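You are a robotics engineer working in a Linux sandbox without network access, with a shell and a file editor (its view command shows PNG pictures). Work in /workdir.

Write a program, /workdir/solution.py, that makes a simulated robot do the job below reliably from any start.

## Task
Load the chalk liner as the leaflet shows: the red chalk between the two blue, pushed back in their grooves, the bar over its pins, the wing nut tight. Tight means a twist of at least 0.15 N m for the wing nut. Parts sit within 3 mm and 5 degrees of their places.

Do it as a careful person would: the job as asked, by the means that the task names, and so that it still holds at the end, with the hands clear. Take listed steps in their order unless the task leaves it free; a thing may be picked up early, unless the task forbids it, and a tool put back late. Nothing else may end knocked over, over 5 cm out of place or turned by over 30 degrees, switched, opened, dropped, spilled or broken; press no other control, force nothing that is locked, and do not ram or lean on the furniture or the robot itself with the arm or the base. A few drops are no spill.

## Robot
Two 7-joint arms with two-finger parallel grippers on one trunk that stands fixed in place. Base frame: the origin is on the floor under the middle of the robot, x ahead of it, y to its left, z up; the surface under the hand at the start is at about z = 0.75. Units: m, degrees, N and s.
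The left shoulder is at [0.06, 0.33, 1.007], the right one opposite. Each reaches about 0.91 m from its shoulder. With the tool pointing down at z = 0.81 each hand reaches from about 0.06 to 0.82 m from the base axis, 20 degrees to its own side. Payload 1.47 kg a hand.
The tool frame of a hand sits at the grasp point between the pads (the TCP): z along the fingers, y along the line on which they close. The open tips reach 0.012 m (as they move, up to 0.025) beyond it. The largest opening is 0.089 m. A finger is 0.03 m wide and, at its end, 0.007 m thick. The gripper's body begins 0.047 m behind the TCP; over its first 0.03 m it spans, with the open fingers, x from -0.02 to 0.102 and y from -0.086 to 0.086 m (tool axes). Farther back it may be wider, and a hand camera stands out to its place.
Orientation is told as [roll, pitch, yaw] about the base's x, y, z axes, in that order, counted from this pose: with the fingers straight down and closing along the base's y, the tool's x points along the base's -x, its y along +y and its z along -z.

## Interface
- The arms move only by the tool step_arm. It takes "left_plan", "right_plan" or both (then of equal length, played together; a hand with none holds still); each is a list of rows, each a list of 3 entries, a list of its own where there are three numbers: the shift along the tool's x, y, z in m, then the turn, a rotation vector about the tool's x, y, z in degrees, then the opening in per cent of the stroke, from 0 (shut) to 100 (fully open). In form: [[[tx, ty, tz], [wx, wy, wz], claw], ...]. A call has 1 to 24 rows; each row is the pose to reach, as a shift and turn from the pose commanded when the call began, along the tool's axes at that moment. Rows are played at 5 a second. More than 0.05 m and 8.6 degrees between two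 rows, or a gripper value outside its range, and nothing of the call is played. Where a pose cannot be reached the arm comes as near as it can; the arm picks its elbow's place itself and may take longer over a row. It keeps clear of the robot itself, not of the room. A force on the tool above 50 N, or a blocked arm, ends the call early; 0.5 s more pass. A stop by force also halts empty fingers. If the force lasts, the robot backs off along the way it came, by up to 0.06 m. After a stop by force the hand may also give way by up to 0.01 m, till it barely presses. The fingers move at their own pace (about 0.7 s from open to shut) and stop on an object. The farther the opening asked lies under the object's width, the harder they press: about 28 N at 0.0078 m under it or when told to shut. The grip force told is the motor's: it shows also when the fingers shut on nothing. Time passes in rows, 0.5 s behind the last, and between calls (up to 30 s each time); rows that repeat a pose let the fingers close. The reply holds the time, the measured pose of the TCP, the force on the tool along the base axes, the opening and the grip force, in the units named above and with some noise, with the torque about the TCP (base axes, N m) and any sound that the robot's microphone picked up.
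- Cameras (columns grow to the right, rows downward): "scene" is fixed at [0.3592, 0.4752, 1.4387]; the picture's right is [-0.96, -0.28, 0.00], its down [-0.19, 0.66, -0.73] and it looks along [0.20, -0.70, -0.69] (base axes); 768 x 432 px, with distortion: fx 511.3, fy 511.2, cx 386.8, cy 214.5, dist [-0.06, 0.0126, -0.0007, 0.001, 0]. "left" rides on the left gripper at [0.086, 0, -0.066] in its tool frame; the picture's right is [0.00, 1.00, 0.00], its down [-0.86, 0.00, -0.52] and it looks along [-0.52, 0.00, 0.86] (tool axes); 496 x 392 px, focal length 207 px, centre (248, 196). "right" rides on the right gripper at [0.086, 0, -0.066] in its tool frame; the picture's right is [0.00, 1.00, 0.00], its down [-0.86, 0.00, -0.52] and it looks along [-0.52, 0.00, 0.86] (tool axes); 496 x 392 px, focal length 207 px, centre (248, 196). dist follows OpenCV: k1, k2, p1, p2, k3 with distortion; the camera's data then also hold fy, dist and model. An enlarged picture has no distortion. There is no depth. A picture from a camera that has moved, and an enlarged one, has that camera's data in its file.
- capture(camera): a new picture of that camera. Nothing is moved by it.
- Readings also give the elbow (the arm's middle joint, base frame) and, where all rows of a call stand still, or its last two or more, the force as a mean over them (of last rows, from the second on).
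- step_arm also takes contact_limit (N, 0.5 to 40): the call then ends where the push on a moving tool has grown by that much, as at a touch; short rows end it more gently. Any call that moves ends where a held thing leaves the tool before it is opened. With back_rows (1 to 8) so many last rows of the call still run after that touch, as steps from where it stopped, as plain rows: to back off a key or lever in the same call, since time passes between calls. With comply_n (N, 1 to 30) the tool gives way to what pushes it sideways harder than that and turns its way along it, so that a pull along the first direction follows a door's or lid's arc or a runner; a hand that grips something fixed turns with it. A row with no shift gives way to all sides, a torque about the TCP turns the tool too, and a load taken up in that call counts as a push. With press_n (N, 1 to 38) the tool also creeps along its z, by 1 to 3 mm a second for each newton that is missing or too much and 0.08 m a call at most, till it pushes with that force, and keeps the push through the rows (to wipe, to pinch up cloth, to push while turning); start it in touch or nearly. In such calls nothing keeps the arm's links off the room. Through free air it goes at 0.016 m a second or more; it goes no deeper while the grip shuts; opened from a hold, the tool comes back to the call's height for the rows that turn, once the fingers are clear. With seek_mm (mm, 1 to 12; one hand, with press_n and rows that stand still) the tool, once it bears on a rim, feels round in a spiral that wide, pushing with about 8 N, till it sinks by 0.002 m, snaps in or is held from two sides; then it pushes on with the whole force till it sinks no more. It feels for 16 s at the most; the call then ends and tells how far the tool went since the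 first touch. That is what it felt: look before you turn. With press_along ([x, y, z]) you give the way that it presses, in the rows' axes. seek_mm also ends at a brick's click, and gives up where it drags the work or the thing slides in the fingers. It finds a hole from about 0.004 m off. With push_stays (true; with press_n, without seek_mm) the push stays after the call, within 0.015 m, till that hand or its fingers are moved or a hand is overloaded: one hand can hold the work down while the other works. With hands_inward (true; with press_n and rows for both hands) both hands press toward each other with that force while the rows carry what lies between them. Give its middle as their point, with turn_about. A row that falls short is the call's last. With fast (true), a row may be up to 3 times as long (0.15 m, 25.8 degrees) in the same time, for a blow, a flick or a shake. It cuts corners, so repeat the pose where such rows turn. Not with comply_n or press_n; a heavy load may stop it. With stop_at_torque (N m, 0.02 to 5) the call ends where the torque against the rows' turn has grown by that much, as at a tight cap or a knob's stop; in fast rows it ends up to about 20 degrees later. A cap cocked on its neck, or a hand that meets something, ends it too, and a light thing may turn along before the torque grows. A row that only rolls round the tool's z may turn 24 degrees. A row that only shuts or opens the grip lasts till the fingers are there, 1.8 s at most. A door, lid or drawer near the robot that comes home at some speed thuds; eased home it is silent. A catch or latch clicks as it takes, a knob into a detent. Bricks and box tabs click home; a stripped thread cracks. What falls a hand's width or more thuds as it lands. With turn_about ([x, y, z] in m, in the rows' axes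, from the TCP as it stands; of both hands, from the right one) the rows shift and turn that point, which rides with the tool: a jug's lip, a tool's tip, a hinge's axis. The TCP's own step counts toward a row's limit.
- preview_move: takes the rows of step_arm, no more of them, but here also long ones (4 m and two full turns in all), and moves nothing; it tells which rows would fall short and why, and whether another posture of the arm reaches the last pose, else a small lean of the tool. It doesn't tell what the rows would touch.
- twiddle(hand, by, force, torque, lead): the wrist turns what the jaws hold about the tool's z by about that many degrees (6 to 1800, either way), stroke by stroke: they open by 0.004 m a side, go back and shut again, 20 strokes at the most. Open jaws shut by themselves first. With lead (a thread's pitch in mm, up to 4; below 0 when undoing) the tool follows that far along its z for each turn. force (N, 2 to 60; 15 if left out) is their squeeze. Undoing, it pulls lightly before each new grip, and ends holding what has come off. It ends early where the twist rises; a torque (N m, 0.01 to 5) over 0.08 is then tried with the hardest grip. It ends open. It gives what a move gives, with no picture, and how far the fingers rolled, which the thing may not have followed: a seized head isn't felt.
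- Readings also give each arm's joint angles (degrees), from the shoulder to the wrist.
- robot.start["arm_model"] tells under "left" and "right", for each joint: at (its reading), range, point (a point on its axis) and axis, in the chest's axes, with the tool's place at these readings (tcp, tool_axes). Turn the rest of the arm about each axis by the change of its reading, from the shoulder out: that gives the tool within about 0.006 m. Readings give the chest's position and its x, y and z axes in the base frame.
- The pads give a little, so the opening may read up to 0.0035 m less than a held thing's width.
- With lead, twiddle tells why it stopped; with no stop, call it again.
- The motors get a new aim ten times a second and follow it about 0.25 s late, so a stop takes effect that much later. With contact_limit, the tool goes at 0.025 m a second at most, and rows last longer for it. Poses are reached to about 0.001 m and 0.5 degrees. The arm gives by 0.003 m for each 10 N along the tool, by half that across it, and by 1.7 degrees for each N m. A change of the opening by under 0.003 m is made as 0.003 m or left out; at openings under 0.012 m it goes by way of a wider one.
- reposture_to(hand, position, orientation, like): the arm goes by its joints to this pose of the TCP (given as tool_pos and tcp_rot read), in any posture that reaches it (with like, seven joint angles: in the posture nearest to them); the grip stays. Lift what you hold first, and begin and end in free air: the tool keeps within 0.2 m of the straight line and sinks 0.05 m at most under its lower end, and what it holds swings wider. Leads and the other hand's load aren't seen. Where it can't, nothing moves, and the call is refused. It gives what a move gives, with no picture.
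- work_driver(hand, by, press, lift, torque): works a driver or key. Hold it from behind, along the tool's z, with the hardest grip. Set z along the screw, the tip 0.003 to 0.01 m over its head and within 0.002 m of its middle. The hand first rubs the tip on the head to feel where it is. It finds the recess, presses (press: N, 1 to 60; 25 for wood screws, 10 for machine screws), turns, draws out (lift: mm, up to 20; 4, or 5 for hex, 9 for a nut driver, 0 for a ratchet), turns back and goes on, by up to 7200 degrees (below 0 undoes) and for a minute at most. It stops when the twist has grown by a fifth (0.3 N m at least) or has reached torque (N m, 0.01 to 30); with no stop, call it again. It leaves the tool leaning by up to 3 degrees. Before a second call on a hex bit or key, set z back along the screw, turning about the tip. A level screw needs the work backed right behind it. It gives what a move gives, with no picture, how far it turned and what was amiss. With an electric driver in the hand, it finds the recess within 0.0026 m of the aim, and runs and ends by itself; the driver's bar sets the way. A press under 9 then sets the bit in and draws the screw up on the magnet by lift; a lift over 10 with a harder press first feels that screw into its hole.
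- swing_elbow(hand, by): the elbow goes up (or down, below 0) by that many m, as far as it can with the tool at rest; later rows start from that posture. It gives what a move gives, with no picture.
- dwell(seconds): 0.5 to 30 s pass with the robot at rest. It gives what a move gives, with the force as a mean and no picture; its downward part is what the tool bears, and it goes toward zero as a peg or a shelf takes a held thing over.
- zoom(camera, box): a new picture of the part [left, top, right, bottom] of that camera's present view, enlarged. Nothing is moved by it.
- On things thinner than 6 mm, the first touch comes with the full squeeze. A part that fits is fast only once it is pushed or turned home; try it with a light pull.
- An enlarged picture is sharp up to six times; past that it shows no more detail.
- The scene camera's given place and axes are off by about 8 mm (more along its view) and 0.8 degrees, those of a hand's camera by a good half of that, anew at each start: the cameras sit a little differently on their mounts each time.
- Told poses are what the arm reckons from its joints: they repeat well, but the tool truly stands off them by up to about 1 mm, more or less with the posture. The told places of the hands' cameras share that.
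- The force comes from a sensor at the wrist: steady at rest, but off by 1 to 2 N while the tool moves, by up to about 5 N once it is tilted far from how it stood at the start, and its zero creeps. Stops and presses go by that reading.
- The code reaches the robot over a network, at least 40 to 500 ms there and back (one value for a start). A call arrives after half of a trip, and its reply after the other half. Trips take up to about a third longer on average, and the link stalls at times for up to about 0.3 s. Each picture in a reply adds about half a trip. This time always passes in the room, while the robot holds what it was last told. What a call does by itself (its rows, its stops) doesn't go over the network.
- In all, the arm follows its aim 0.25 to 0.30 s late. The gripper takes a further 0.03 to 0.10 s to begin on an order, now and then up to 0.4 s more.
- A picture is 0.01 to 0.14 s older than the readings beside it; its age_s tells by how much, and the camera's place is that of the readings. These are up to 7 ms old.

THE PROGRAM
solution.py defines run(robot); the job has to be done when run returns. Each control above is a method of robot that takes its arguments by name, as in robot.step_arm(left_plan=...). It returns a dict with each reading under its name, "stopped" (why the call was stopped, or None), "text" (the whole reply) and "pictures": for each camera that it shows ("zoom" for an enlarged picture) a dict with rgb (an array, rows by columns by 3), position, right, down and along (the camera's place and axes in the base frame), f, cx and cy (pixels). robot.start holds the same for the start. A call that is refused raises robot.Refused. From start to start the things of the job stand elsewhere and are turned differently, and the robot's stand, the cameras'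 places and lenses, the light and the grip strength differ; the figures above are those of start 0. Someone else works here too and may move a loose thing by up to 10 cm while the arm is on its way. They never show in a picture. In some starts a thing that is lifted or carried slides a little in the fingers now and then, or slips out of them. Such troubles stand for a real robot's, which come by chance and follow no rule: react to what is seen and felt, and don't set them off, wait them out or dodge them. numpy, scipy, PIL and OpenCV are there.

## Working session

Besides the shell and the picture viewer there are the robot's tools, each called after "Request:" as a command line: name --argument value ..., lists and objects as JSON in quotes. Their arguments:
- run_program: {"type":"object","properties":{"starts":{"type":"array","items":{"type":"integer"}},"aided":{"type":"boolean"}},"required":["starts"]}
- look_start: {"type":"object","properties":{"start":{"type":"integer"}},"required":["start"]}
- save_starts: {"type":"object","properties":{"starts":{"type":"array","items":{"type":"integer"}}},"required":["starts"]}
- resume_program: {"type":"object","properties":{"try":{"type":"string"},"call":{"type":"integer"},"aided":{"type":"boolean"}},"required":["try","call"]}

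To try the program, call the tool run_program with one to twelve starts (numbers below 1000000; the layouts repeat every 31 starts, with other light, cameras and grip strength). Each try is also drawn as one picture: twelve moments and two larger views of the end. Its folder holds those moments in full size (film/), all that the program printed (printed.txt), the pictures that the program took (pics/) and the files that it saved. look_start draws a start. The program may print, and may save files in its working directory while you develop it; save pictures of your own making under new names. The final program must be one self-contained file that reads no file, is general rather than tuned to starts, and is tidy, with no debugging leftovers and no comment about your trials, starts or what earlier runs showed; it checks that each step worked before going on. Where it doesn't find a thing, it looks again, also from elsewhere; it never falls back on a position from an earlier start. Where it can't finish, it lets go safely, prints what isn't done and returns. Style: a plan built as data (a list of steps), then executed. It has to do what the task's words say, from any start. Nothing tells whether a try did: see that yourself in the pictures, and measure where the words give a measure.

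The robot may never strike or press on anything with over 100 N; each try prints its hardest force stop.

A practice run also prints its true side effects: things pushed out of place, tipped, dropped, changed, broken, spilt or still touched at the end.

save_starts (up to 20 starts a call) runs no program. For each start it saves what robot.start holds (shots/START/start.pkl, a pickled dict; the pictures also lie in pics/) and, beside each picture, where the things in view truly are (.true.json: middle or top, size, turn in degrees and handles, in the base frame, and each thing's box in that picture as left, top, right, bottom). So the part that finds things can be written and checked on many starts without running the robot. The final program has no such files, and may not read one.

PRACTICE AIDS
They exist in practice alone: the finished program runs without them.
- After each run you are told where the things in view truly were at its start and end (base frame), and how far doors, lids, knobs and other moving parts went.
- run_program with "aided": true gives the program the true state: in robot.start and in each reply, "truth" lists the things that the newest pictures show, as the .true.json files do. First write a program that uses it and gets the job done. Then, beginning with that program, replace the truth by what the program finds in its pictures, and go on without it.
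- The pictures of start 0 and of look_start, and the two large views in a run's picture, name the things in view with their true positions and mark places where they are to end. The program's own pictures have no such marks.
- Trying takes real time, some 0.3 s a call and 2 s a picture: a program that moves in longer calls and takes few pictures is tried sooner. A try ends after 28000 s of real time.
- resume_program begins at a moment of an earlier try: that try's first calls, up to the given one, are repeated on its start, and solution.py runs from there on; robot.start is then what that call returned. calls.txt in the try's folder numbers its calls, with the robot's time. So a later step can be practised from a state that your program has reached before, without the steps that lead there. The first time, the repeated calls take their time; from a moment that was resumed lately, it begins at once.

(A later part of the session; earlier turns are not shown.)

```bash
cd /workdir; cat dev/src/d_parts.py dev/src/e_cell.py
```

```text
# ---------------------------------------------------------------------------------- parts

# A way to hold a part: a point between the pads and the closing line in the part's frame, the width
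# there, by how much less the jaws are asked to open, how far the fingertips may reach beyond that
# point (mm), how poor a hold it is, by how much the part may shift in it (slacks for a fit), by how
# much the jaws may lean against the line, and how far the point may be from the pads' middle (mm).
Hold = namedtuple("Hold", "point line width squeeze depths cost shifts leans asides",
                  defaults=(0, ((3, 1.5, 2, 1.5, 3, 1.5), (9, 1.5, 6, 3, 20, 3)),
                            (0, 5, -5, 10, -10), (0, 6, -6, 10.5, -10.5, 12, -12)))
GOOD_FIT = 0.45     # the share of a shape's edges that a picture has to bear out


class Part:
    """A loose thing: its shape, the ways to hold it, and where it was last seen.

    ups are the directions in its frame that point up when it rests; feet are the points under
    which it is borne.  A fit has to score good; unless it scores sure, the part may lie aslant.
    """
    shape, holds, symmetries, ups, feet = None, (), (np.eye(4),), (Z,), None
    good, sure = GOOD_FIT, 0.52
    steepest = 0.48     # the sine of the steepest closing line by which it can be taken

    def __init__(self, name, colour=None):
        self.name, self.colour, self.pose = name, colour, None

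    @property
    def place(self):
        return apply(self.pose, self.shape.middle)

    def tidy(self, pose, up=Z):
        """Of the poses that look alike, the one that is most nearly right side up."""
        return pose

    def put(self, pose, level):
        """The pose lowered or raised till the part rests on what is under it."""
        return raised(pose, level(apply(pose, self.feet)) - self.bottom(pose))

    def bottom(self, pose):
        return apply(pose, self.shape.points)[:, 2].min()

    def rests(self, pose, level):
        """The poses next to this one in which the part would rest, the nearest first."""
        ups = np.unique([(same[:3, :3] @ up).round(6) for up, same in product(self.ups, self.symmetries)], axis=0)
        ups = sorted(ups @ pose[:3, :3].T, key=lambda up: -up[2])
        middle = apply(pose, self.shape.middle)
        return [self.put(frame(middle, rot(swing(up, Z))) @ frame(-middle) @ pose, level)
                for up in ups if up is ups[0] or angle_between(up, ups[0]) < 25]

    def shown(self, views, pose, others):
        """Whether the pictures show the part's colour where it should be."""
        return True

    def slide(self, views, pose, others):
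        """How far the part lies along its x from this pose, where its edges alone would not tell."""
        return 0.0

    def tumbles(self, view, pose):
        """Poses near this one in which the part may have been caught at an angle as it fell."""
        return []

    def blobs(self, views, level, sizes):
        """Middle and direction of the patches of the part's colour, the likeliest in size first."""
        found = []
        for view in views:
            mask = cv2.GaussianBlur(self.colour(view.rgb), (0, 0), view.f / 300) > 0.4
            mask = cv2.morphologyEx(mask.astype(np.uint8), cv2.MORPH_CLOSE, np.ones((3, 3), np.uint8),
                                    iterations=round(view.f / 200))
            _, labels, stats, _ = cv2.connectedComponentsWithStats(mask)
            for label in np.nonzero(stats[1:, cv2.CC_STAT_AREA] > 15)[0] + 1:
                pixels = np.argwhere(labels == label)[:, ::-1]
                pixels = pixels[::1 + len(pixels) // 2000]
                points = view.on_level(pixels, level(None) + 7 * MM)
                points = view.on_level(pixels, level(points[::1 + len(points) // 30], 75) + 7 * MM)
                axes = np.linalg.eigh(np.cov(points[:, :2].T))[1][:, ::-1]
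                low, high = np.percentile(points[:, :2] @ axes, (1, 99), axis=0)
                misfit = np.abs(np.log((high - low + MM) / sizes)).sum()
                if misfit < 1.8 and norm(points[0] - view.eye) < 0.5:
                    found.append((misfit, np.r_[axes @ (low + high) / 2, points[0, 2]], azimuth(axes[:, 0])))
        return [blob[1:] for blob in sorted(found, key=lambda blob: blob[0])]

    def outlines(self, views, level, heights, yaws, colour=None):
        """Poses at which the part's outline, seen from above, matches edges (next to that colour)."""
        pitch, poses = 1.5 * MM, []
        flat = self.shape.at[:, 2] > self.face - 0.9 * MM
        flat &= (self.shape.at[:, 2] < self.face + 0.2 * MM) & (np.abs(self.shape.along[:, 2]) < 0.1)
        marks, along = self.shape.at[flat] - self.shape.middle, self.shape.along[flat]
        size = int(norm(marks[:, :2], axis=1).max() / pitch) + 4

        def draw(yaw):
            cells = np.rint(apply(turn(z=yaw), marks)[:, :2] / pitch).astype(int) + size
            twice = 2 * (np.arctan2(along[:, 1], along[:, 0]) + np.radians(yaw))
            patterns = np.zeros((2, 2 * size + 1, 2 * size + 1), np.float32)
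            for pattern, wave in zip(patterns, (np.cos(twice), np.sin(twice))):
                np.add.at(pattern, tuple(cells.T), wave / len(marks))
            return patterns

        for view, height in product(views, heights):
            height += level(None) + self.face - self.shape.low[2]
            rim = view.on_level(box((0, view.rgb.shape[1]), (0, view.rgb.shape[0]), (0,))[:, :2], height)
            low, high = (np.clip(end, view.eye - 0.27, view.eye + 0.27)[:2] for end in (rim.min(0), rim.max(0)))
            image, known = view.from_above(view.rgb, low, ((high - low) / pitch).astype(int) + 1, pitch, height)
            if colour:
                known &= cv2.dilate(cv2.erode(colour(image), np.ones((7, 7))), np.ones((17, 17))) > 0.5
            layers = edge_directions(image, known)
            for score, x, y, yaw in best_matches(layers, draw, yaws, low, pitch, 2):
                pose = shift(x, y, height - self.face) @ turn(z=yaw) @ shift(*-self.shape.middle[:2])
                poses.append((score, pose))
        return [pose for _, pose in sorted(poses, key=lambda entry: -entry[0])]


class Chalk(Part):
    shape, symmetries = CHALK, (np.eye(4), turn(z=180))
    feet = np.arange(-30, 31, 3)[:, None] * X * MM
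    holds = [Hold(x * MM * X, Y, 2 * CHALK_RADIUS, 5.5 * MM, (6.5, 3.2), cost)
             for x, cost in ((28, 0), (-28, 0), (35.5, 0.3), (-35.5, 0.3), (0, 0))]

    def tidy(self, pose, up=Z):
        side = unit(np.cross(up, pose[:3, 0]))
        return frame(pose[:3, 3], np.c_[pose[:3, 0], side, np.cross(pose[:3, 0], side)])

    def shown(self, views, pose, others):
        """All along its middle or one side, as the light may wash out the rest."""
        lines = (apply(pose, box(range(-37, 38, 2), (side,), (0,)) * MM) for side in (0, 3.5, -3.5))
        shades = (np.vstack([view.colours(line, others) for view in views]) for line in lines)
        return any(len(rgb) > 8 and np.mean(self.colour(rgb) > 0.3) > 0.9 for rgb in shades)

    def slide(self, views, pose, others):
        """The long sides match wherever along them it lies, so this goes by where its colour ends."""
        line, slides = apply(pose, np.arange(-70, 71)[:, None] * X * MM), np.arange(-26, 27) * MM
        misses = 0.2 * np.abs(slides) / MM
        for view in views:
            seen = line[view.sees(line, others)]
            coloured = self.colour(view.colours(seen)) > 0.3
            behind, eye = apply(inv(pose), seen + 12 * MM * unit(seen - view.eye)), apply(inv(pose), view.eye)
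            misses += [(CHALK.hides(eye - X * slide, behind - X * slide) != coloured).sum() for slide in slides]
        return slides[misses.argmin()] if misses.min() < 10 * len(views) else 0.0

    def guesses(self, views, level):
        for middle, yaw in self.blobs(views, level, np.array([80, 11]) * MM):
            yield [self.put(frame(middle) @ turn(z=yaw), level)]


class Bar(Part):
    shape, face, good, sure, steepest = BAR, BAR_HALF[2], 0.55, 0.66, 0.7
    feet = box(np.arange(-40, 41, 5), (-19.5, 19.5), (0,)) * MM
    holds = [Hold(x * MM * X, Y, 2 * BAR_HALF[1], 8 * MM, (6.5, 2.2, 1.4), cost)
             for x, cost in ((0, 0), (20, 1.5), (-20, 1.5), (42, 2), (-42, 2))]

    def tidy(self, pose, up=Z):
        return pose if pose[:3, 2] @ up > 0 else pose @ turn(y=180)

    @staticmethod
    def is_brown(view, pose, others, share):
        """Whether at least that share of the bar's face is in sight, and brown."""
        face = apply(pose, box(range(-42, 43, 6), (-15, -6, 2), (4,)) * MM)
        rgb = view.colours(face, others)
        return len(rgb) > share * len(face) and np.mean(brown(rgb) > 0.3) > 0.75

    def shown(self, views, pose, others):
        """Its face has to be brown, and each hole that is in sight has to stand out from it."""
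        view = max(views, key=lambda view: view.detail(pose[:3, 3]))
        for x in (-35, 0, 35):
            hole, rim = (np.log(view.colours(apply(pose, ring(x, 9.5, 4, radius) * MM), others).sum(axis=1) + 30)
                         for radius in (1.8, 5.5))
            if min(len(hole), len(rim)) > 18 and np.percentile(np.abs(hole - np.median(rim)), 85) < 0.06:
                return False
        return any(self.is_brown(view, pose, others, 0.25) for view in views)

    def guesses(self, views, level):
        for pose in self.outlines(views, level, np.array([-12, 0, 8, 18, 28]) * MM, range(0, 180, 3), brown):
            if any(self.is_brown(view, pose, (), 0.6) for view in views):
                yield [pose, pose @ turn(z=180)]

    def tumbles(self, view, pose):
        return [pose @ turn(x=roll, y=pitch) @ turn(z=yaw)
                for roll, pitch, yaw in product((0, 16, -16, 32, -32), (0, 16, -16), (0, 180))]


class Nut(Part):
    """It stands on its foot, lies on the tops of its wings, or lies on its hub, rolled to some degree."""
    shape, symmetries, feet = NUT, (np.eye(4), turn(z=180)), np.array([(0, 0, 4.5 * MM)])
    ups = [Z, rot(X * -30)[:, 1], *(rot(Z * roll)[:, 1] for roll in (0, 16, -16, 24, -24))]
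    pinch = Hold(np.array([0, 0, 13.5]) * MM, Y, 2.8 * MM, 2.8 * MM, (3.2,), 0, ((0, 1, 4, 1, 0, 1),))
    loosely = ((3, 1.5, 2, 3, 3, 3), (5, 1.5, 5, 17, 20, 10))
    tips = Hold(WING_TIP[2] * Z, X, 2 * WING_TIP[0], 7 * MM, (7, 5.2, 3.7), 1, loosely, (0,))
    ends = Hold(NUT.middle, Z, NUT.high[2], 7 * MM, (5.4, 4.2), 1.5, loosely, (0, 5, -5), (0,))
    holds = [pinch, tips, ends]

    def bottom(self, pose):
        """A wing's tip does not count: it may hang over an edge."""
        return apply(pose, NUT.points[np.abs(NUT.points[:, 0]) < 12 * MM])[:, 2].min()

    def shown(self, views, pose, others):
        """Only the round hub counts: the flat wings may glare."""
        hub = apply(pose, box((-3.5, 0, 3.5), (-3.5, 0, 3.5), (2, 4.5, 7)) * MM)
        rgb = np.vstack([view.colours(hub, others) for view in views])
        return not len(rgb) or np.mean(self.colour(rgb) > 0.2) > 0.25

    def guesses(self, views, level):
        rests = [turn(z=yaw) @ turn(*swing(up, Z))
                 for up in self.ups[:5] for yaw in range(0, 360 if up[1] else 180, 30)]
        for middle, _ in self.blobs(views, level, np.array([27, 15]) * MM):
            yield [self.put(frame(middle) @ rest @ frame(-NUT.middle), level) for rest in rests]

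    def tumbles(self, view, pose):
        """Those in which its silhouette best covers its colour; from afar all look alike."""
        middle = apply(pose, NUT.middle)
        if view.detail(middle) < 1.5 / MM:
            return []
        centre, cell = view.project(middle), MM * view.f / norm(middle - view.eye)
        grid = np.stack(np.meshgrid(*[np.arange(-32, 33)] * 2), axis=-1)
        patch, found = 2 * self.colour(view.sample(view.rgb, centre + grid * cell)) - 1, []
        for axes in Rotation.from_quat(np.random.default_rng(0).normal(size=(3000, 4))).as_matrix():
            pose, silhouette = frame(middle, axes) @ frame(-NUT.middle), np.zeros((45, 45), np.float32)
            for corners in NUT.corners:
                outline = 16 * ((view.project(apply(pose, corners)) - centre) / cell + 22)
                cv2.fillConvexPoly(silhouette, cv2.convexHull(outline.astype(np.int32)), 1, shift=4)
            _, cover, _, at = cv2.minMaxLoc(cv2.matchTemplate(patch, silhouette, cv2.TM_CCORR))
            found.append((cover, frame(view.pose[:3, :2] @ (np.array(at) - 10) * MM) @ pose))
        return [pose for _, pose in sorted(found, key=lambda entry: -entry[0])[:24]]


class Holder(Part):
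    shape, face = HOLDER, HOLDER_TOP
    feet = box((-40, 40), (-60, 0), (0,)) * MM
    holds = [Hold(np.array([0, y, 8]) * MM, X, 25.5 * MM, 9 * MM, (5,), abs(y - 38) / 25, asides=(0,))
             for y in range(32, 81, 6)]

    def guesses(self, views, level):
        for pose in self.outlines(views, level, (MAT_TOP, -BOARD_THICKNESS / 2), range(0, 360, 3)):
            yield [self.put(pose, level)]


# --------------------------------------------------------------- the workplace and its things

TABLE_ABOUT = 0.75
LOOKING_HEIGHT, OVERVIEW_HEIGHT = 0.10, 0.19
# How far a fit may move a thing: three shifts (mm) and three turns (degrees).
RESTING, TUMBLED, ANYHOW = (5, 5, 0.3, 0.6, 0.6, 5), (5, 5, 7, 14, 14, 5), (3, 3, 7, 15, 15, 15)
Load = namedtuple("Load", "hand part held grip")


def around(shape, pose, margin):
    """Points that enclose a shape with a margin."""
    return np.vstack([apply(pose, shape.points) + margin * way for way in (X, -X, Y, -Y)])


class Cell:
    """The two hands, what is known of the things, and the ways to look at them and move among them."""

    def __init__(self, robot):
        self.robot = robot
        self.right, self.left = self.hands = Hand(robot, "right"), Hand(robot, "left")
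        self.board = None
        self.holder, self.bar, self.nut = Holder("holder"), Bar("bar"), Nut("wing nut", brass)
        self.chalks = [Chalk("blue chalk", blue), Chalk("red chalk", red), Chalk("blue chalk", blue)]
        self.parts = [self.holder, *self.chalks, self.bar, self.nut]
        self.parked = set()
        self.obstacles = []     # (shape, pose) of unseen things that the fingers have met
        self.missed = None      # the part and the place at which a look from the grasp last missed it
        self.load = None
        self.clamped = False
        self.sides = cycle((-100, 100, 0))

    def things(self, *but):
        if self.load:
            self.load.part.pose = self.load.hand.pose @ self.load.held
        return [(BOARD, self.board)] + [(part.shape, part.pose) for part in self.parts
                                        if part.pose is not None and part not in but]

    def level(self, part, points, share=100):
        """The height of what may lie under this part at these points; with none, the board's."""
        if points is None:
            return self.board[2, 3]
        above = self.parts[[type(other) for other in self.parts].index(type(part)):]
        heights = [shape.height(apply(inv(pose), points)) + pose[2, 3] for shape, pose in self.things(*above)]
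        return max(np.percentile(np.max(heights, axis=0).clip(min=0), share, method="lower"),
                   self.board[2, 3] - BOARD_THICKNESS)

    def overhangs(self, part, pose):
        """Whether the part stands out over the board's edge, where it may have tipped."""
        points = apply(inv(self.board) @ pose, part.shape.points)[:, :2]
        return np.maximum(BOARD.low[:2] - points, points - BOARD.high[:2]).max() > 5 * MM

    def next_to(self, part, pose, within):
        """The other loose parts within that distance of this one at that pose, the nearest first."""
        gaps = {other: gap(part.shape, pose, other.shape, other.pose, 2 * within) for other in self.parts[1:]
                if other is not part and other.pose is not None}
        return sorted((other for other in gaps if gaps[other] < within), key=gaps.get)

    def room(self, tool, opening, *but):
        """The least room around the hand at this pose; the gripper's body has to keep farther off."""
        least = np.inf
        for shape, pose in [(SURROUNDINGS, self.board), *self.obstacles, *self.things(*but)]:
            least = min(least, gap(fingers_at(opening), tool, shape, pose),
                        gap(GRIPPER, tool, shape, pose, 25 * MM) - 6 * MM)
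            if least < 0:
                break
        return least

    # ---- moving about

    def passable(self, hand, start, goal):
        """Whether the straight way between two poses is within reach and clear of everything."""
        carried = self.load[1:2] if self.load else ()
        for tool in hand.route(start, goal, 0.02)[::-2]:
            if hand.spare_reach(tool) < 2 * MM or self.room(tool, max(hand.asked, hand.opening), *carried) < 7 * MM:
                return False
            if carried and any(gap(carried[0].shape, tool @ self.load.held, shape, pose) < 10 * MM
                               for shape, pose in self.things(*carried)):
                return False
        return True

    def travel(self, hand, goal, within=2 * MM):
        """Brings a hand to a pose over the things, on the lowest way that is clear."""
        for other in self.hands:
            if other is not hand or (hand.cramped and not self.load):
                self.park(other)
        self.parked.discard(hand)
        lowest = self.board[2, 3] + (0.064 if self.load else 0.075)
        for lift, inward in product(np.arange(0, 0.16, 0.012), (0, 0.06)):
            ends = [raised(end, max(0, lowest + lift - end[2, 3])) for end in (hand.pose, goal)]
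            vias = [hand.drawn_in(end, inward) for end in ends] if inward else []
            way = [ends[0], *vias, ends[1]]
            if all(self.passable(hand, a, b) for a, b in zip(way, way[1:])):
                break
        else:
            way = [hand.drawn_in(raised(end, max(0, lowest + 0.1 - end[2, 3]))) for end in (hand.pose, goal)]
        step = 0.02 if self.load else 0.04
        for pose in way:
            if min(norm(hand.pose - pose), norm(goal - pose)) > MM:
                hand.go(pose, 8 * MM, step)
        hand.go(goal, within, step)

    def park(self, hand):
        """Takes a hand up and aside, out of the other one's way, with the arm in a roomy posture."""
        if hand in self.parked:
            return
        rest = tool_pose(hand.shoulder + (0.39, -0.17 * hand.sense, 0), -90 * hand.sense)
        if hand.place[2] < TABLE_ABOUT + 0.15:
            hand.move(raised(hand.pose, 0.05))
            hand.move(hand.drawn_in(raised(hand.pose, 0.06), 0.05))
        hand.move(rest)
        if hand.joints[1] < 30 or hand.cramped or hand.off(rest)[0] > 0.02:
            hand.reposture(rest)
        if hand.off(rest)[0] > 0.02:
            raise Setback(f"the {hand.side} hand does not get out of the way")
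        self.parked.add(hand)

    def viewpoint(self, hand, target, height, wrist):
        """A pose from which the hand's camera looks down on a point, and how poor it is."""
        options = []
        for yaw in range(0, 360, 20):
            wish = tool_pose(target + height * Z, yaw) @ shift(x=-0.45 * height)
            tool = hand.drawn_in(wish)
            x, y, z = apply(inv(tool @ CAMERA), target)
            if hand.can(tool) and self.room(tool, STROKE) > 10 * MM:
                options.append((abs(hand.wrist_at(tool) - wrist) / 200 + norm(tool - wish) / 0.04
                                + 4 * max(0, abs(x / z) - 0.5) + 8 * max(0, abs(y / z + 0.3) - 0.35), tool))
        return min(options, key=lambda option: option[0], default=(np.inf, None))

    def look_at(self, target, height, wrist=None):
        """Brings the handiest camera over a point, the wrist near that angle or as it is; gives its hand."""
        options = [(*self.viewpoint(hand, target, height, hand.wrist if wrist is None else wrist), hand)
                   for hand in self.hands]
        _, tool, hand = min(options, key=lambda option: option[0] + 1.5 * (option[2] in self.parked))
        if tool is None:
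            raise Setback("no camera can be brought there")
        hand.asked = STROKE
        self.travel(hand, tool, 10 * MM)
        return hand

    # ---- finding things

    def possible(self, part, pose):
        """Whether the part could lie there: not on the leaflet, and not where its twin is."""
        place = apply(pose, part.shape.middle)
        x, y, _ = apply(inv(self.board), place)
        twins = [other for other in self.parts
                 if other is not part and other.name == part.name and other.pose is not None]
        return (-0.35 < x < BOARD.high[0] and abs(y) < 0.42
                and all(norm((other.place - place)[:2]) > 8 * MM for other in twins))

    def fit(self, part, views, pose, slack):
        """The part's fit at rest near a pose; it may turn out to lie higher or aslant."""
        def fitted(start, slack):
            one = fit(views, part.shape, start, slack, others, part.colour)
            sunk = sum(shape.buries(apply(inv(there) @ one.pose, part.shape.at)) for shape, there in others)
            return one if sunk < 0.12 and one.count >= 25 else one._replace(score=0.0)

        others = self.things(part)
        rests = [pose] if slack is ANYHOW else part.rests(pose, partial(self.level, part))
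        found = best_of(fitted(rest, slack) for rest in (rests if slack is RESTING else rests[:1]))
        slide = part.slide(views, found.pose, others)
        if abs(slide) > 2 * MM:
            found = fitted(found.pose @ shift(slide), slack)
        aslant = np.abs(apply(rests[0], part.shape.points) - apply(pose, part.shape.points)).max() > 2 * MM
        poor = found.score < part.sure and (aslant or found.score > 0.2) and part is not self.holder
        propped = aslant and part is self.bar
        tipped = part in (self.holder, self.bar) and self.overhangs(part, found.pose)
        if slack is RESTING and (poor or propped or tipped):
            tumbled = fitted(pose if aslant else found.pose, TUMBLED)
            found = tumbled if tumbled.score > found.score + (0.06 if propped else 0.12) else found
        if not part.shown(views, found.pose, others) or not self.possible(part, found.pose):
            return found._replace(score=0.0)
        return found._replace(pose=part.tidy(found.pose))

    def fit_anyhow(self, part, views, poses):
        """The part's best fit at rest near one of these poses, or else caught on something at an angle."""
        view = max(views, key=lambda view: view.detail(apply(poses[0], part.shape.middle)))
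        views, slack = ([view], (*RESTING[:5], 16)) if part is self.nut else (views, RESTING)
        found = best_of(self.fit(part, views, pose, slack) for pose in poses)
        if found.score > part.sure:
            return found
        tumbled = best_of([found] + [self.fit(part, [view], pose, ANYHOW) for pose in part.tumbles(view, poses[0])])
        return tumbled if tumbled.score > max(found.score + 0.08, part.sure - 0.05) else found

    def candidates(self, part, views):
        """Fits of the part anywhere in the pictures, the best first."""
        groups = (group for group in part.guesses(views, partial(self.level, part)) if self.possible(part, group[0]))
        found = []
        for group in islice(groups, 5):
            found.append(self.fit_anyhow(part, views, group))
            if part in (self.nut, self.bar) and found[-1].score > part.sure:
                break
        return sorted(found, key=lambda one: -one.score)

    def still_there(self, part, view):
        """Brings the part's pose up to date if the picture shows it about where it was."""
        found = self.fit(part, [view], part.pose, RESTING)
        if found.score > part.good:
            self.update(part, found.pose)
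        return found.score > part.good

    def look_again(self, part, hand):
        """A last look at a part from the hand that goes for it.

        Where such a look has missed it before and it was found there all the same, the view is to blame.
        """
        if not self.still_there(part, hand.close_up(around(part.shape, part.pose, 10 * MM))):
            missed, self.missed = self.missed, (part, part.place)
            if missed is None or missed[0] is not part or norm(missed[1] - part.place) > 4 * MM:
                raise Setback(f"the {part.name} is no longer where it was")

    def riders(self, part):
        """The parts that go along with this one, as those that lie on the holder do."""
        if part is not self.holder or part.pose is None:
            return []
        places = {other: apply(inv(part.pose), other.place) for other in self.parts[1:]
                  if other.pose is not None and not (self.load and other is self.load.part)}
        return [other for other, (x, y, z) in places.items() if abs(x) < 0.045 and -0.075 < y < 0 and z > GROOVE_FLOOR]

    def update(self, part, pose):
        for other in self.riders(part):
            other.pose = pose @ inv(part.pose) @ other.pose
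        part.pose = pose

    def follow_board(self, view):
        """Keeps up with the board, which lies loose on the table."""
        found = fit([view], MAT, self.board, (6, 6, 0.1, 0.1, 0.1, 2), self.things()[1:], green)
        if found.count < 40:
            return
        if found.score < GOOD_FIT:
            rough = find_mat([view], self.board[2, 3] + MAT_TOP)
            found = fit([view], MAT, rough.pose, (15, 15, 0.1, 0.1, 0.1, 4), self.things()[1:], green)
        moved = norm(apply(found.pose, MAT.points) - apply(self.board, MAT.points), axis=1).max()
        if found.score > GOOD_FIT and moved > 3 * MM:
            self.board = shift(*found.pose[:2, 3], self.board[2, 3]) @ turn(z=azimuth(found.pose[:3, 0]))

    def confirm(self, part):
        """Takes a close look where the part is thought to be; tells whether it was found there."""
        for _ in range(3):
            aim = part.place
            hand = self.look_at(aim, LOOKING_HEIGHT)
            view = hand.close_up(around(part.shape, part.pose, 18 * MM))
            found = [self.fit(part, [view], part.pose, RESTING)]
            if found[0].score < part.sure + 0.08 or (part is self.nut and part.pose[2, 2] < 0.9):
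                found += self.candidates(part, [view])[:1]
            best = best_of(found)
            if best.score < part.good:
                return False
            self.update(part, best.pose)
            if norm(part.place - aim) < 12 * MM:
                return True
        return False

    def locate(self, part):
        """Finds a part: where it was last seen, else around there, else all over the workplace.

        Each search looks from another side than the one before it.
        """
        last = [] if part.pose is None else [part.place]
        if last and self.confirm(part):
            return
        spots = apply(self.board, box((0.06, -0.07, -0.2), (-0.2, 0, 0.2), (0,)))
        spots = sorted(spots, key=lambda spot: norm(spot - (last or [apply(self.board, 0.1 * X)])[0]))
        wrist = next(self.sides)
        for spot in [*last, *spots]:
            hand = self.look_at(spot, OVERVIEW_HEIGHT, wrist)
            views = [hand.picture()]
            self.follow_board(views[0])
            if part.colour:
                views.append(hand.close_up(spot + box((-0.11, 0.11), (-0.12, 0.12), (0,))))
            for found in self.candidates(part, views)[:2]:
                if found.score > part.good - 0.15:
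                    self.update(part, found.pose)
                    if self.confirm(part):
                        return
        part.pose = None
        raise Setback(f"the {part.name} is nowhere to be seen")
```

```bash
cd /workdir; cat dev/src/g_steps.py dev/src/z_plan.py
```

```text
# ------------------------------------------------------------------------------ the steps

def find_board(cell):
    """The board's rough pose, from the first pictures or else from pictures taken for it."""
    pictures = cell.robot.start["pictures"]
    views = [View(pictures["scene"])] + [View(pictures[hand.side], None, hand.opening) for hand in cell.hands]
    found = find_mat(views, TABLE_ABOUT + BOARD_THICKNESS + MAT_TOP)
    for hand in cell.hands:
        if found.score < 0.25:
            hand.go(tool_pose((0.5, -0.15 * hand.sense, 1.05), -90 * hand.sense), 10 * MM)
            views.append(hand.picture())
            cell.parked.discard(hand)
            cell.park(hand)
            found = find_mat(views, TABLE_ABOUT + BOARD_THICKNESS + MAT_TOP)
    if found.score < 0.25:
        raise Setback("the board with its green mat is nowhere to be seen")
    cell.board = found.pose


def survey(cell, hand):
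    """Pictures of the mat: four with the wrist turned round, and two from the sides, which tell the camera's roll."""
    def picture():
        hand.rest(2)
        return hand.picture()

    over = cell.board[:3, 3] + (-0.03, 0, 0.17)
    first = tool_pose(over, azimuth(over - hand.shoulder) - 40 * hand.sense)
    cell.travel(hand, hand.drawn_in(first), 10 * MM)
    views = [picture()]
    for _ in range(3):
        hand.spin(90 * hand.sense)
        views.append(picture())
    for tool in [hand.drawn_in(shift(y=aside) @ hand.pose) for aside in (0.08, -0.08)]:
        hand.go(tool, 10 * MM)
        views.append(picture())
    return views


def prepare(cell, side):
    """Calibrates a hand: its camera on the mat's edges, its height by a touch on the table."""
    hand = getattr(cell, side)
    hand.mount, hand.balance, hand.asked = np.eye(4), np.ones(3), STROKE
    views = survey(cell, hand)
    rough = find_mat(views, cell.board[2, 3] + MAT_TOP)
    if rough.score < 0.25:
        raise Setback("the mat is not under the hand")
    cell.board, hand.asked = rough.pose, 0

    spot = apply(cell.board, (-0.15, 0, 0))
    spot[2] = TABLE_ABOUT + tip_reach(0)
    touch = tool_pose(spot, azimuth(spot - hand.shoulder) + 90 * hand.sense)
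    cell.travel(hand, raised(touch, 0.03))
    touched = hand.feel(raised(touch, -0.03), 2.5)
    top = hand.place[2] - tip_reach(0) + BOARD_THICKNESS
    hand.go(raised(hand.pose, 0.05), 10 * MM)
    if not touched:
        raise Setback("the table was not felt")

    hand.mount, cell.board, miss = calibrate(views, raised(cell.board, top - cell.board[2, 3]))
    if miss > 0.5:
        raise Setback("the pictures of the mat do not agree")
    hand.balance = colour_balance(views, cell.board)
    for view in views:
        view.rgb *= hand.balance
    for part in cell.parts:
        if part.pose is None:
            found = cell.candidates(part, views)
            part.pose = found[0].pose if found and found[0].score > 0.4 else None


def head_view(cell, hand):
    """A close picture of the holder's head and what is on it; brings the holder's pose up to date."""
    holder = cell.holder
    view = hand.close_up(apply(holder.pose, box((-58, 58), (-108, 30), (5, 32)) * MM))
    for angle in (0, -9, 9, -18, 18):
        found = cell.fit(holder, [view], holder.pose @ NUT_SEAT @ turn(z=angle) @ inv(NUT_SEAT), RESTING)
        if found.score > GOOD_FIT:
            cell.update(holder, found.pose)
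            return view
    raise Setback("the holder is no longer where it was")


def aim(cell, pose):
    """Brings what is carried to a pose in the holder's frame, correcting by what the camera sees."""
    hand = cell.load.hand
    for _ in range(3):
        head_view(cell, hand)
        check_load(cell)
        tool = cell.holder.pose @ pose @ inv(cell.load.held)
        distance, angle = hand.off(tool)
        if distance > 0.4 * MM or angle > 0.7:
            hand.go(tool, 0.5 * MM, step=5 * MM)
        if distance < 2 * MM and angle < 2:
            return


def lower(cell, pose, force, step):
    """Lowers what is carried to a pose in the holder's frame; tells how far above it that ended."""
    hand = cell.load.hand
    tool = cell.holder.pose @ pose @ inv(cell.load.held)
    hand.feel(raised(hand.pose, tool[2, 3] - hand.place[2]), force, step)
    return hand.place[2] - tool[2, 3]


def seen_at(cell, part, seat):
    """Whether a fresh look shows the part near its seat; brings its pose up to date."""
    if norm(on_holder(cell, part, seat)[0]) > 30 * MM:
        return False
    hand = cell.look_at(apply(cell.holder.pose, (0, -45 * MM, HOLDER_TOP)), LOOKING_HEIGHT)
    return cell.still_there(part, head_view(cell, hand))


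def ready_holder(cell):
    """Finds the holder and what is on it, takes off a fallen nut or bar, and sees that it lies well."""
    def touches(part):
        return part in cell.next_to(cell.holder, cell.holder.pose, 3 * MM)

    cell.locate(cell.holder)
    for part, placed in ((cell.nut, nut_is_on), (cell.bar, bar_is_on)):
        for _ in range(3):
            if not touches(part) or placed(cell):
                break
            cell.locate(part)
            if touches(part) and not placed(cell):
                set_aside(cell, part)
    for chalk, seat in zip(cell.chalks, CHALK_SEATS):
        if touches(chalk) and not seen_at(cell, chalk, seat):
            cell.locate(chalk)
    if cell.overhangs(cell.holder, cell.holder.pose):
        move_holder(cell, within_reach(cell, raised(cell.board, MAT_TOP)), 6 * MM)
    elif reach_at_stud(cell, cell.holder.pose) < 12 * MM:
        move_holder(cell, within_reach(cell, cell.holder.pose), 0)
    if cell.overhangs(cell.holder, cell.holder.pose) or reach_at_stud(cell, cell.holder.pose) < 10 * MM:
        raise Setback("the holder does not lie on the board within reach")


def push_back(cell, chalk, seat, short):
    """Pushes a chalk along its groove with the side of the shut fingers."""
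    seat = cell.holder.pose @ seat
    for hand, yaw in product(cell.hands, (180, 0)):
        home = seat @ shift(-CHALK_HALF - FINGER_HALF + MM, 0, tip_reach(0) - 4 * MM) @ turn(z=yaw) @ DOWN
        start = frame(-seat[:3, 0] * (short + 9 * MM)) @ home
        if hand.can(raised(start, HOVER)) and hand.can(home):
            hand.asked = 0
            cell.travel(hand, raised(start, HOVER))
            if not hand.feel(start, 3):
                hand.feel(home, 8, step=2 * MM)
                chalk.pose = seat
                hand.go(start)
            hand.go(raised(start, HOVER), 5 * MM)
            return
    raise Setback(f"no hand reaches the end of the {chalk.name}")


def chalk_is_in(cell, groove):
    """Whether the chalk lies right back in its groove; one that lies short of that is pushed back."""
    chalk, seat = cell.chalks[groove], CHALK_SEATS[groove]
    for _ in range(3):
        if not seen_at(cell, chalk, seat):
            return False
        (aside, along, up), angle = on_holder(cell, chalk, seat)
        if abs(aside) > 2 * MM or abs(up) > 2 * MM or angle > 3.5 or along > 1.5 * MM:
            return False
        if along > (-2.2 if cell.clamped else -1.3) * MM:
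            return True
        if cell.clamped:
            stroke(cell, LOOSENING, cell.nut.place)
        push_back(cell, chalk, seat, -along)
    return False


def clear_groove(cell, chalk, seat):
    """Takes away what lies in a chalk's groove or across it."""
    for _ in range(6):
        strays = cell.next_to(chalk, seat, 14 * MM)
        if not strays:
            return
        cell.locate(strays[0])
        if strays[0] in cell.next_to(chalk, seat, 14 * MM):
            set_aside(cell, strays[0])
    raise Setback(f"the groove of the {chalk.name} is not clear")


def seat_chalk(cell, groove):
    """Lays a chalk in its groove a little short of the end, and slides it back."""
    chalk = cell.chalks[groove]
    if chalk_is_in(cell, groove):
        return
    if chalk.pose is None or norm(on_holder(cell, chalk, CHALK_SEATS[groove])[0]) < 30 * MM:
        cell.locate(chalk)
        if chalk_is_in(cell, groove):
            return
    if nut_is_on(cell):
        raise Setback(f"the {chalk.name} is out of its groove under the screwed-on bar")
    clear_groove(cell, chalk, cell.holder.pose @ CHALK_SEATS[groove])
    seat = fetch(cell, chalk, [CHALK_SEATS[groove] @ end for end in chalk.symmetries], lambda grip: grip.cost < 3)
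    hand, short = cell.load.hand, shift(y=-5 * MM) @ seat
    cell.travel(hand, cell.holder.pose @ raised(short, 22 * MM) @ inv(cell.load.held))
    aim(cell, raised(short, 9 * MM))
    if lower(cell, raised(short, 0.6 * MM), 2.5, 2 * MM) > 2 * MM:
        raise Setback(f"the {chalk.name} does not go into its groove")
    head_view(cell, hand)
    check_load(cell)
    _, along, up = on_holder(cell, chalk, seat)[0]
    if up > 4 * MM:
        raise Setback(f"the {chalk.name} lies on something over its groove")
    hand.feel(frame(cell.holder.pose[:3, 1] * (0.8 * MM - along)) @ hand.pose, 5, step=1.5 * MM)
    let_go(cell)
    if not chalk_is_in(cell, groove):
        raise Setback(f"the {chalk.name} does not lie in its groove")


def bar_is_on(cell):
    if not seen_at(cell, cell.bar, BAR_SEAT):
        return False
    off, angle = on_holder(cell, cell.bar, BAR_SEAT)
    return norm(off[:2]) < 2 * MM and abs(off[2]) < 1.8 * MM and angle < 3


def seat_bar(cell):
    """Lowers the bar over the stud and the pins, its wide side to the chalks, and lets it down."""
    if bar_is_on(cell):
        return
    fetch(cell, cell.bar, [raised(BAR_SEAT, 4 * MM)], lambda grip: grip.cost < 1.5)
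    over = raised(BAR_SEAT, STUD_TOP + 4 * MM + BAR_HALF[2] - BAR_SEAT[2, 3])
    hand = cell.load.hand
    cell.travel(hand, cell.holder.pose @ raised(over, 8 * MM) @ inv(cell.load.held))
    for _ in range(4):
        aim(cell, over)
        if lower(cell, raised(BAR_SEAT, -MM), 3, 2 * MM) < 7 * MM:
            break
        hand.go(cell.holder.pose @ over @ inv(cell.load.held), step=5 * MM)
    else:
        raise Setback("the bar does not go over its pins")
    let_go(cell)
    cell.bar.pose = cell.holder.pose @ BAR_SEAT
    if not bar_is_on(cell):
        raise Setback("the bar does not lie flat over its pins")


def check_chalks(cell):
    for groove, chalk in enumerate(cell.chalks):
        if not chalk_is_in(cell, groove):
            raise Setback(f"the {chalk.name} is not back in its groove")


# ---- the wing nut

WRIST_RANGE = 150               # strokes keep the wrist within so many degrees of its middle
WINGS_FREE = 50 * MM            # the opening at which the fingers pass round the wings
# A kind of stroke: its angle (clockwise), the angle of each row, the push that keeps the loose holder
# from turning along, and the twist that ends it (N m).  Tightening goes to twice the twist asked for.
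Stroke = namedtuple("Stroke", "angle step press twist")
RUNNING, TIGHTENING, LOOSENING = Stroke(180, 20, 12, 0.12), Stroke(180, 8, 28, 0.30), Stroke(-60, 5, 35, 0.8)


def nut_height(cell):
    return on_holder(cell, cell.nut, NUT_SEAT)[0][2]


def nut_is_on(cell):
    """Whether a fresh look shows the nut upright on the stud."""
    if norm(on_holder(cell, cell.nut, NUT_SEAT)[0]) > 20 * MM:
        return False
    return on_stud(cell, cell.look_at(cell.nut.place, LOOKING_HEIGHT))


def on_stud(cell, hand):
    """Whether the hand's camera shows the nut on the stud; brings its height and turn up to date."""
    def on_axis(height, pose):
        seat = cell.holder.pose @ raised(NUT_SEAT, height)
        return seat @ turn(z=azimuth(pose[:3, 0]) - azimuth(seat[:3, 0]))

    head_view(cell, hand)
    highest = STUD_TOP - NUT_SEAT[2, 3]
    guess = on_axis(np.clip(nut_height(cell), 0, highest), cell.nut.pose)
    view = hand.close_up(around(NUT, guess, 8 * MM))
    found = fit([view], NUT, guess, (1.2, 1.2, 2, 1.5, 1.5, 20), cell.things(cell.nut)[1:], brass)
    # One picture tells the distance least well: slide the fit along the line of sight onto the stud.
    ray = unit(apply(found.pose, NUT.middle) - view.eye)
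    place = found.pose[:3, 3] + ray * ((guess - found.pose)[:2, 3] @ ray[:2]) / (ray[:2] @ ray[:2] + 0.08)
    off = apply(inv(cell.holder.pose @ NUT_SEAT), place)
    if found.score < 0.4 or norm(off[:2]) > 2 * MM or off[2] > highest + 1.5 * MM or found.pose[2, 2] < 0.99:
        return False
    cell.nut.pose = on_axis(off[2], found.pose)
    return True


def start_nut(cell):
    """Holds the nut just over the stud and lets it settle onto the thread by its own weight.

    Pushed on by the stiff arm, it would jerk the light holder as the thread takes, and the chalks with it.
    """
    if nut_is_on(cell):
        return
    cell.clamped = False
    fetch(cell, cell.nut, [NUT_START @ turn(z=yaw) for yaw in range(0, 360, 30)], square_pinch)
    hand = cell.load.hand
    start = min((NUT_START @ turn(z=yaw) for yaw in range(0, 360, 5)),
                key=lambda seat: abs(hand.wrist_at(cell.holder.pose @ seat @ inv(cell.load.held)) + 120))
    cell.travel(hand, cell.holder.pose @ raised(start, 12 * MM) @ inv(cell.load.held))
    aim(cell, raised(start, 2.5 * MM))
    cell.nut.pose, cell.load = hand.pose @ cell.load.held, None
    hand.jaws(WINGS_FREE)
    if not on_stud(cell, hand):
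        raise Setback("the nut has not stayed on the stud")


def square_pinch(grip):
    return grip.hold is Nut.pinch and grip.held[2, 2] < -0.999 and abs(grip.held[0, 3]) < MM


def take_wings(cell, way):
    """Shuts the fingers on the wings of the nut on the stud, the wrist ready for a stroke that way."""
    def pinch(hand):
        place = apply(cell.nut.pose, Nut.pinch.point) + (tip_reach(0) - 2.8 * MM) * Z
        return min((tool_pose(place, azimuth(cell.nut.pose[:3, 0]) + half) for half in (0, 180)),
                   key=lambda tool: abs(way * hand.wrist_at(tool) + WRIST_RANGE - 95))

    def check(hand):
        if not on_stud(cell, hand):
            raise Setback("the nut is not on the stud")

    hand = max(cell.hands, key=lambda hand: min(hand.spare_reach(pinch(hand)), 20 * MM)
               + 12 * MM * (hand not in cell.parked))
    hand.asked = WINGS_FREE
    if hand.off(pinch(hand))[0] > 9 * MM:
        cell.travel(hand, raised(pinch(hand), HOVER))
        check(hand)
        hand.feel(pinch(hand), 3)
    else:
        hand.spin(hand.wrist_at(pinch(hand)) - hand.wrist_at(hand.pose))
        hand.go(pinch(hand))
    check(hand)
    tool = pinch(hand)
    if hand.off(tool)[0] > 0.4 * MM or hand.off(tool)[1] > 1.5:
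        hand.go(tool, 0.6 * MM, step=4 * MM)
    hand.jaws(0)
    if not hand.holding or hand.opening > 4.5 * MM:
        hand.jaws(WINGS_FREE)
        raise Setback("the fingers did not shut on the wings")
    return hand


def stroke(cell, kind, home):
    """Turns the nut by one stroke and gives the angle; notes whether the twist ended it.

    The loose holder creeps a little with each stroke, so it is drawn back till the nut is at home.
    """
    way = np.sign(kind.angle)
    hand = take_wings(cell, way)
    held, start, place = inv(hand.pose) @ cell.nut.pose, hand.wrist, hand.place
    hand.rest(5, press_n=kind.press)
    stopped = hand.spin(way * min(abs(kind.angle), WRIST_RANGE - way * hand.wrist), kind.step,
                        press_n=kind.press, stop_at_torque=kind.twist)
    cell.clamped, angle = "torque" in (stopped or ""), hand.wrist - start
    hand.ease()
    astray = (home - hand.place) * LEVEL
    if norm(astray) > 8 * MM:
        hand.feel(frame(unit(astray) * 8 * MM) @ hand.pose, 6, step=2 * MM)
    cell.update(cell.holder, frame((hand.place - place) * LEVEL) @ cell.holder.pose)
    cell.nut.pose = hand.pose @ held
    hand.jaws(WINGS_FREE)
    hand.move(raised(hand.pose, 5 * MM))
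    return angle


def run_nut_down(cell):
    """Screws the nut on lightly till it stands just above the bar."""
    home = cell.nut.place
    for _ in range(30):
        if cell.clamped or nut_height(cell) < 1.6 * MM:
            return
        stroke(cell, RUNNING, home)
    raise Setback("the nut does not run down the stud")


def tighten(cell):
    """Turns the nut till the twist is reached, and makes sure that it is reached again at once."""
    reached, home = False, cell.nut.place
    for _ in range(20):
        if stroke(cell, TIGHTENING, home) < 25 and reached and cell.clamped:
            return
        reached = cell.clamped
    raise Setback("the nut does not come tight")


def check_all(cell):
    """The last look: every part in its place."""
    check_chalks(cell)
    if not bar_is_on(cell):
        raise Setback("the bar does not lie flat over its pins")
    if not cell.clamped or not nut_is_on(cell) or nut_height(cell) > 3.5 * MM:
        raise Setback("the nut is not tight on the bar")


def hands_clear(cell):
    for hand in cell.hands:
        cell.park(hand)


def make_safe(cell):
    """After a setback: sets down what is still held, frees the hands and looks for what fell."""
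    load = cell.load
    if load and load.hand.holding:
        if load.part is cell.nut and norm(on_holder(cell, cell.nut, NUT_START)[0]) < 5 * MM:
            let_go(cell)        # the thread may have taken it
            return
        try:
            carry_to_table(cell)
        finally:
            set_down(cell)
        return
    cell.load = None
    if load:
        load.part.pose = resting(cell, load.part, load.hand.pose @ load.held)
    for hand in cell.hands:
        if hand.place[2] < TABLE_ABOUT + 0.1:
            hand.move(raised(hand.pose, HOVER), 10 * MM)
    if load:
        cell.locate(load.part)


# ------------------------------------------------------------------------------- the plan

# After a setback the plan goes on from the step named by resume; steps that are done only look.
Step = namedtuple("Step", "name action arguments setbacks resume")
READY = "the holder found and clear"

PLAN = [
    Step("the board found", find_board, (), 1, None),
    Step("the left hand calibrated", prepare, ("left",), 2, None),
    Step("the right hand calibrated", prepare, ("right",), 2, None),
    Step(READY, ready_holder, (), 5, None),
    Step("a blue chalk back in the far groove", seat_chalk, (2,), 8, READY),
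    Step("the red chalk back in the middle groove", seat_chalk, (1,), 8, READY),
    Step("a blue chalk back in the near groove", seat_chalk, (0,), 8, READY),
    Step("the bar over its pins", seat_bar, (), 10, READY),
    Step("the chalks still right back", check_chalks, (), 3, READY),
    Step("the wing nut on its thread", start_nut, (), 12, READY),
    Step("the chalks not shaken out", check_chalks, (), 3, READY),
    Step("the wing nut run down", run_nut_down, (), 6, READY),
    Step("the chalks right back before they are clamped", check_chalks, (), 3, READY),
    Step("the wing nut tight", tighten, (), 4, READY),
    Step("every part seen in its place", check_all, (), 2, READY),
    Step("the hands clear", hands_clear, (), 2, None),
]


def attempt(action, *arguments):
    """Carries out an action; tells whether it went through."""
    try:
        action(*arguments)
    except Setback as setback:
        print("  setback:", setback)
        return False
    except (ArithmeticError, LookupError, TypeError, ValueError, cv2.error) as fault:
        print("  setback: the pictures or readings made no sense:", repr(fault))
        return False
    return True


def run(robot):
    cell, names = Cell(robot), [step.name for step in PLAN]
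    setbacks, number = Counter(), 0
    while number < len(PLAN):
        step = PLAN[number]
        if attempt(step.action, cell, *step.arguments):
            print("done:", step.name)
            number += 1
            continue
        setbacks[step.name] += 1
        attempt(make_safe, cell)
        if setbacks[step.name] > step.setbacks:
            attempt(hands_clear, cell)
            print("NOT DONE:", "; ".join(names[number:]))
            return
        number = names.index(step.resume or step.name)
```

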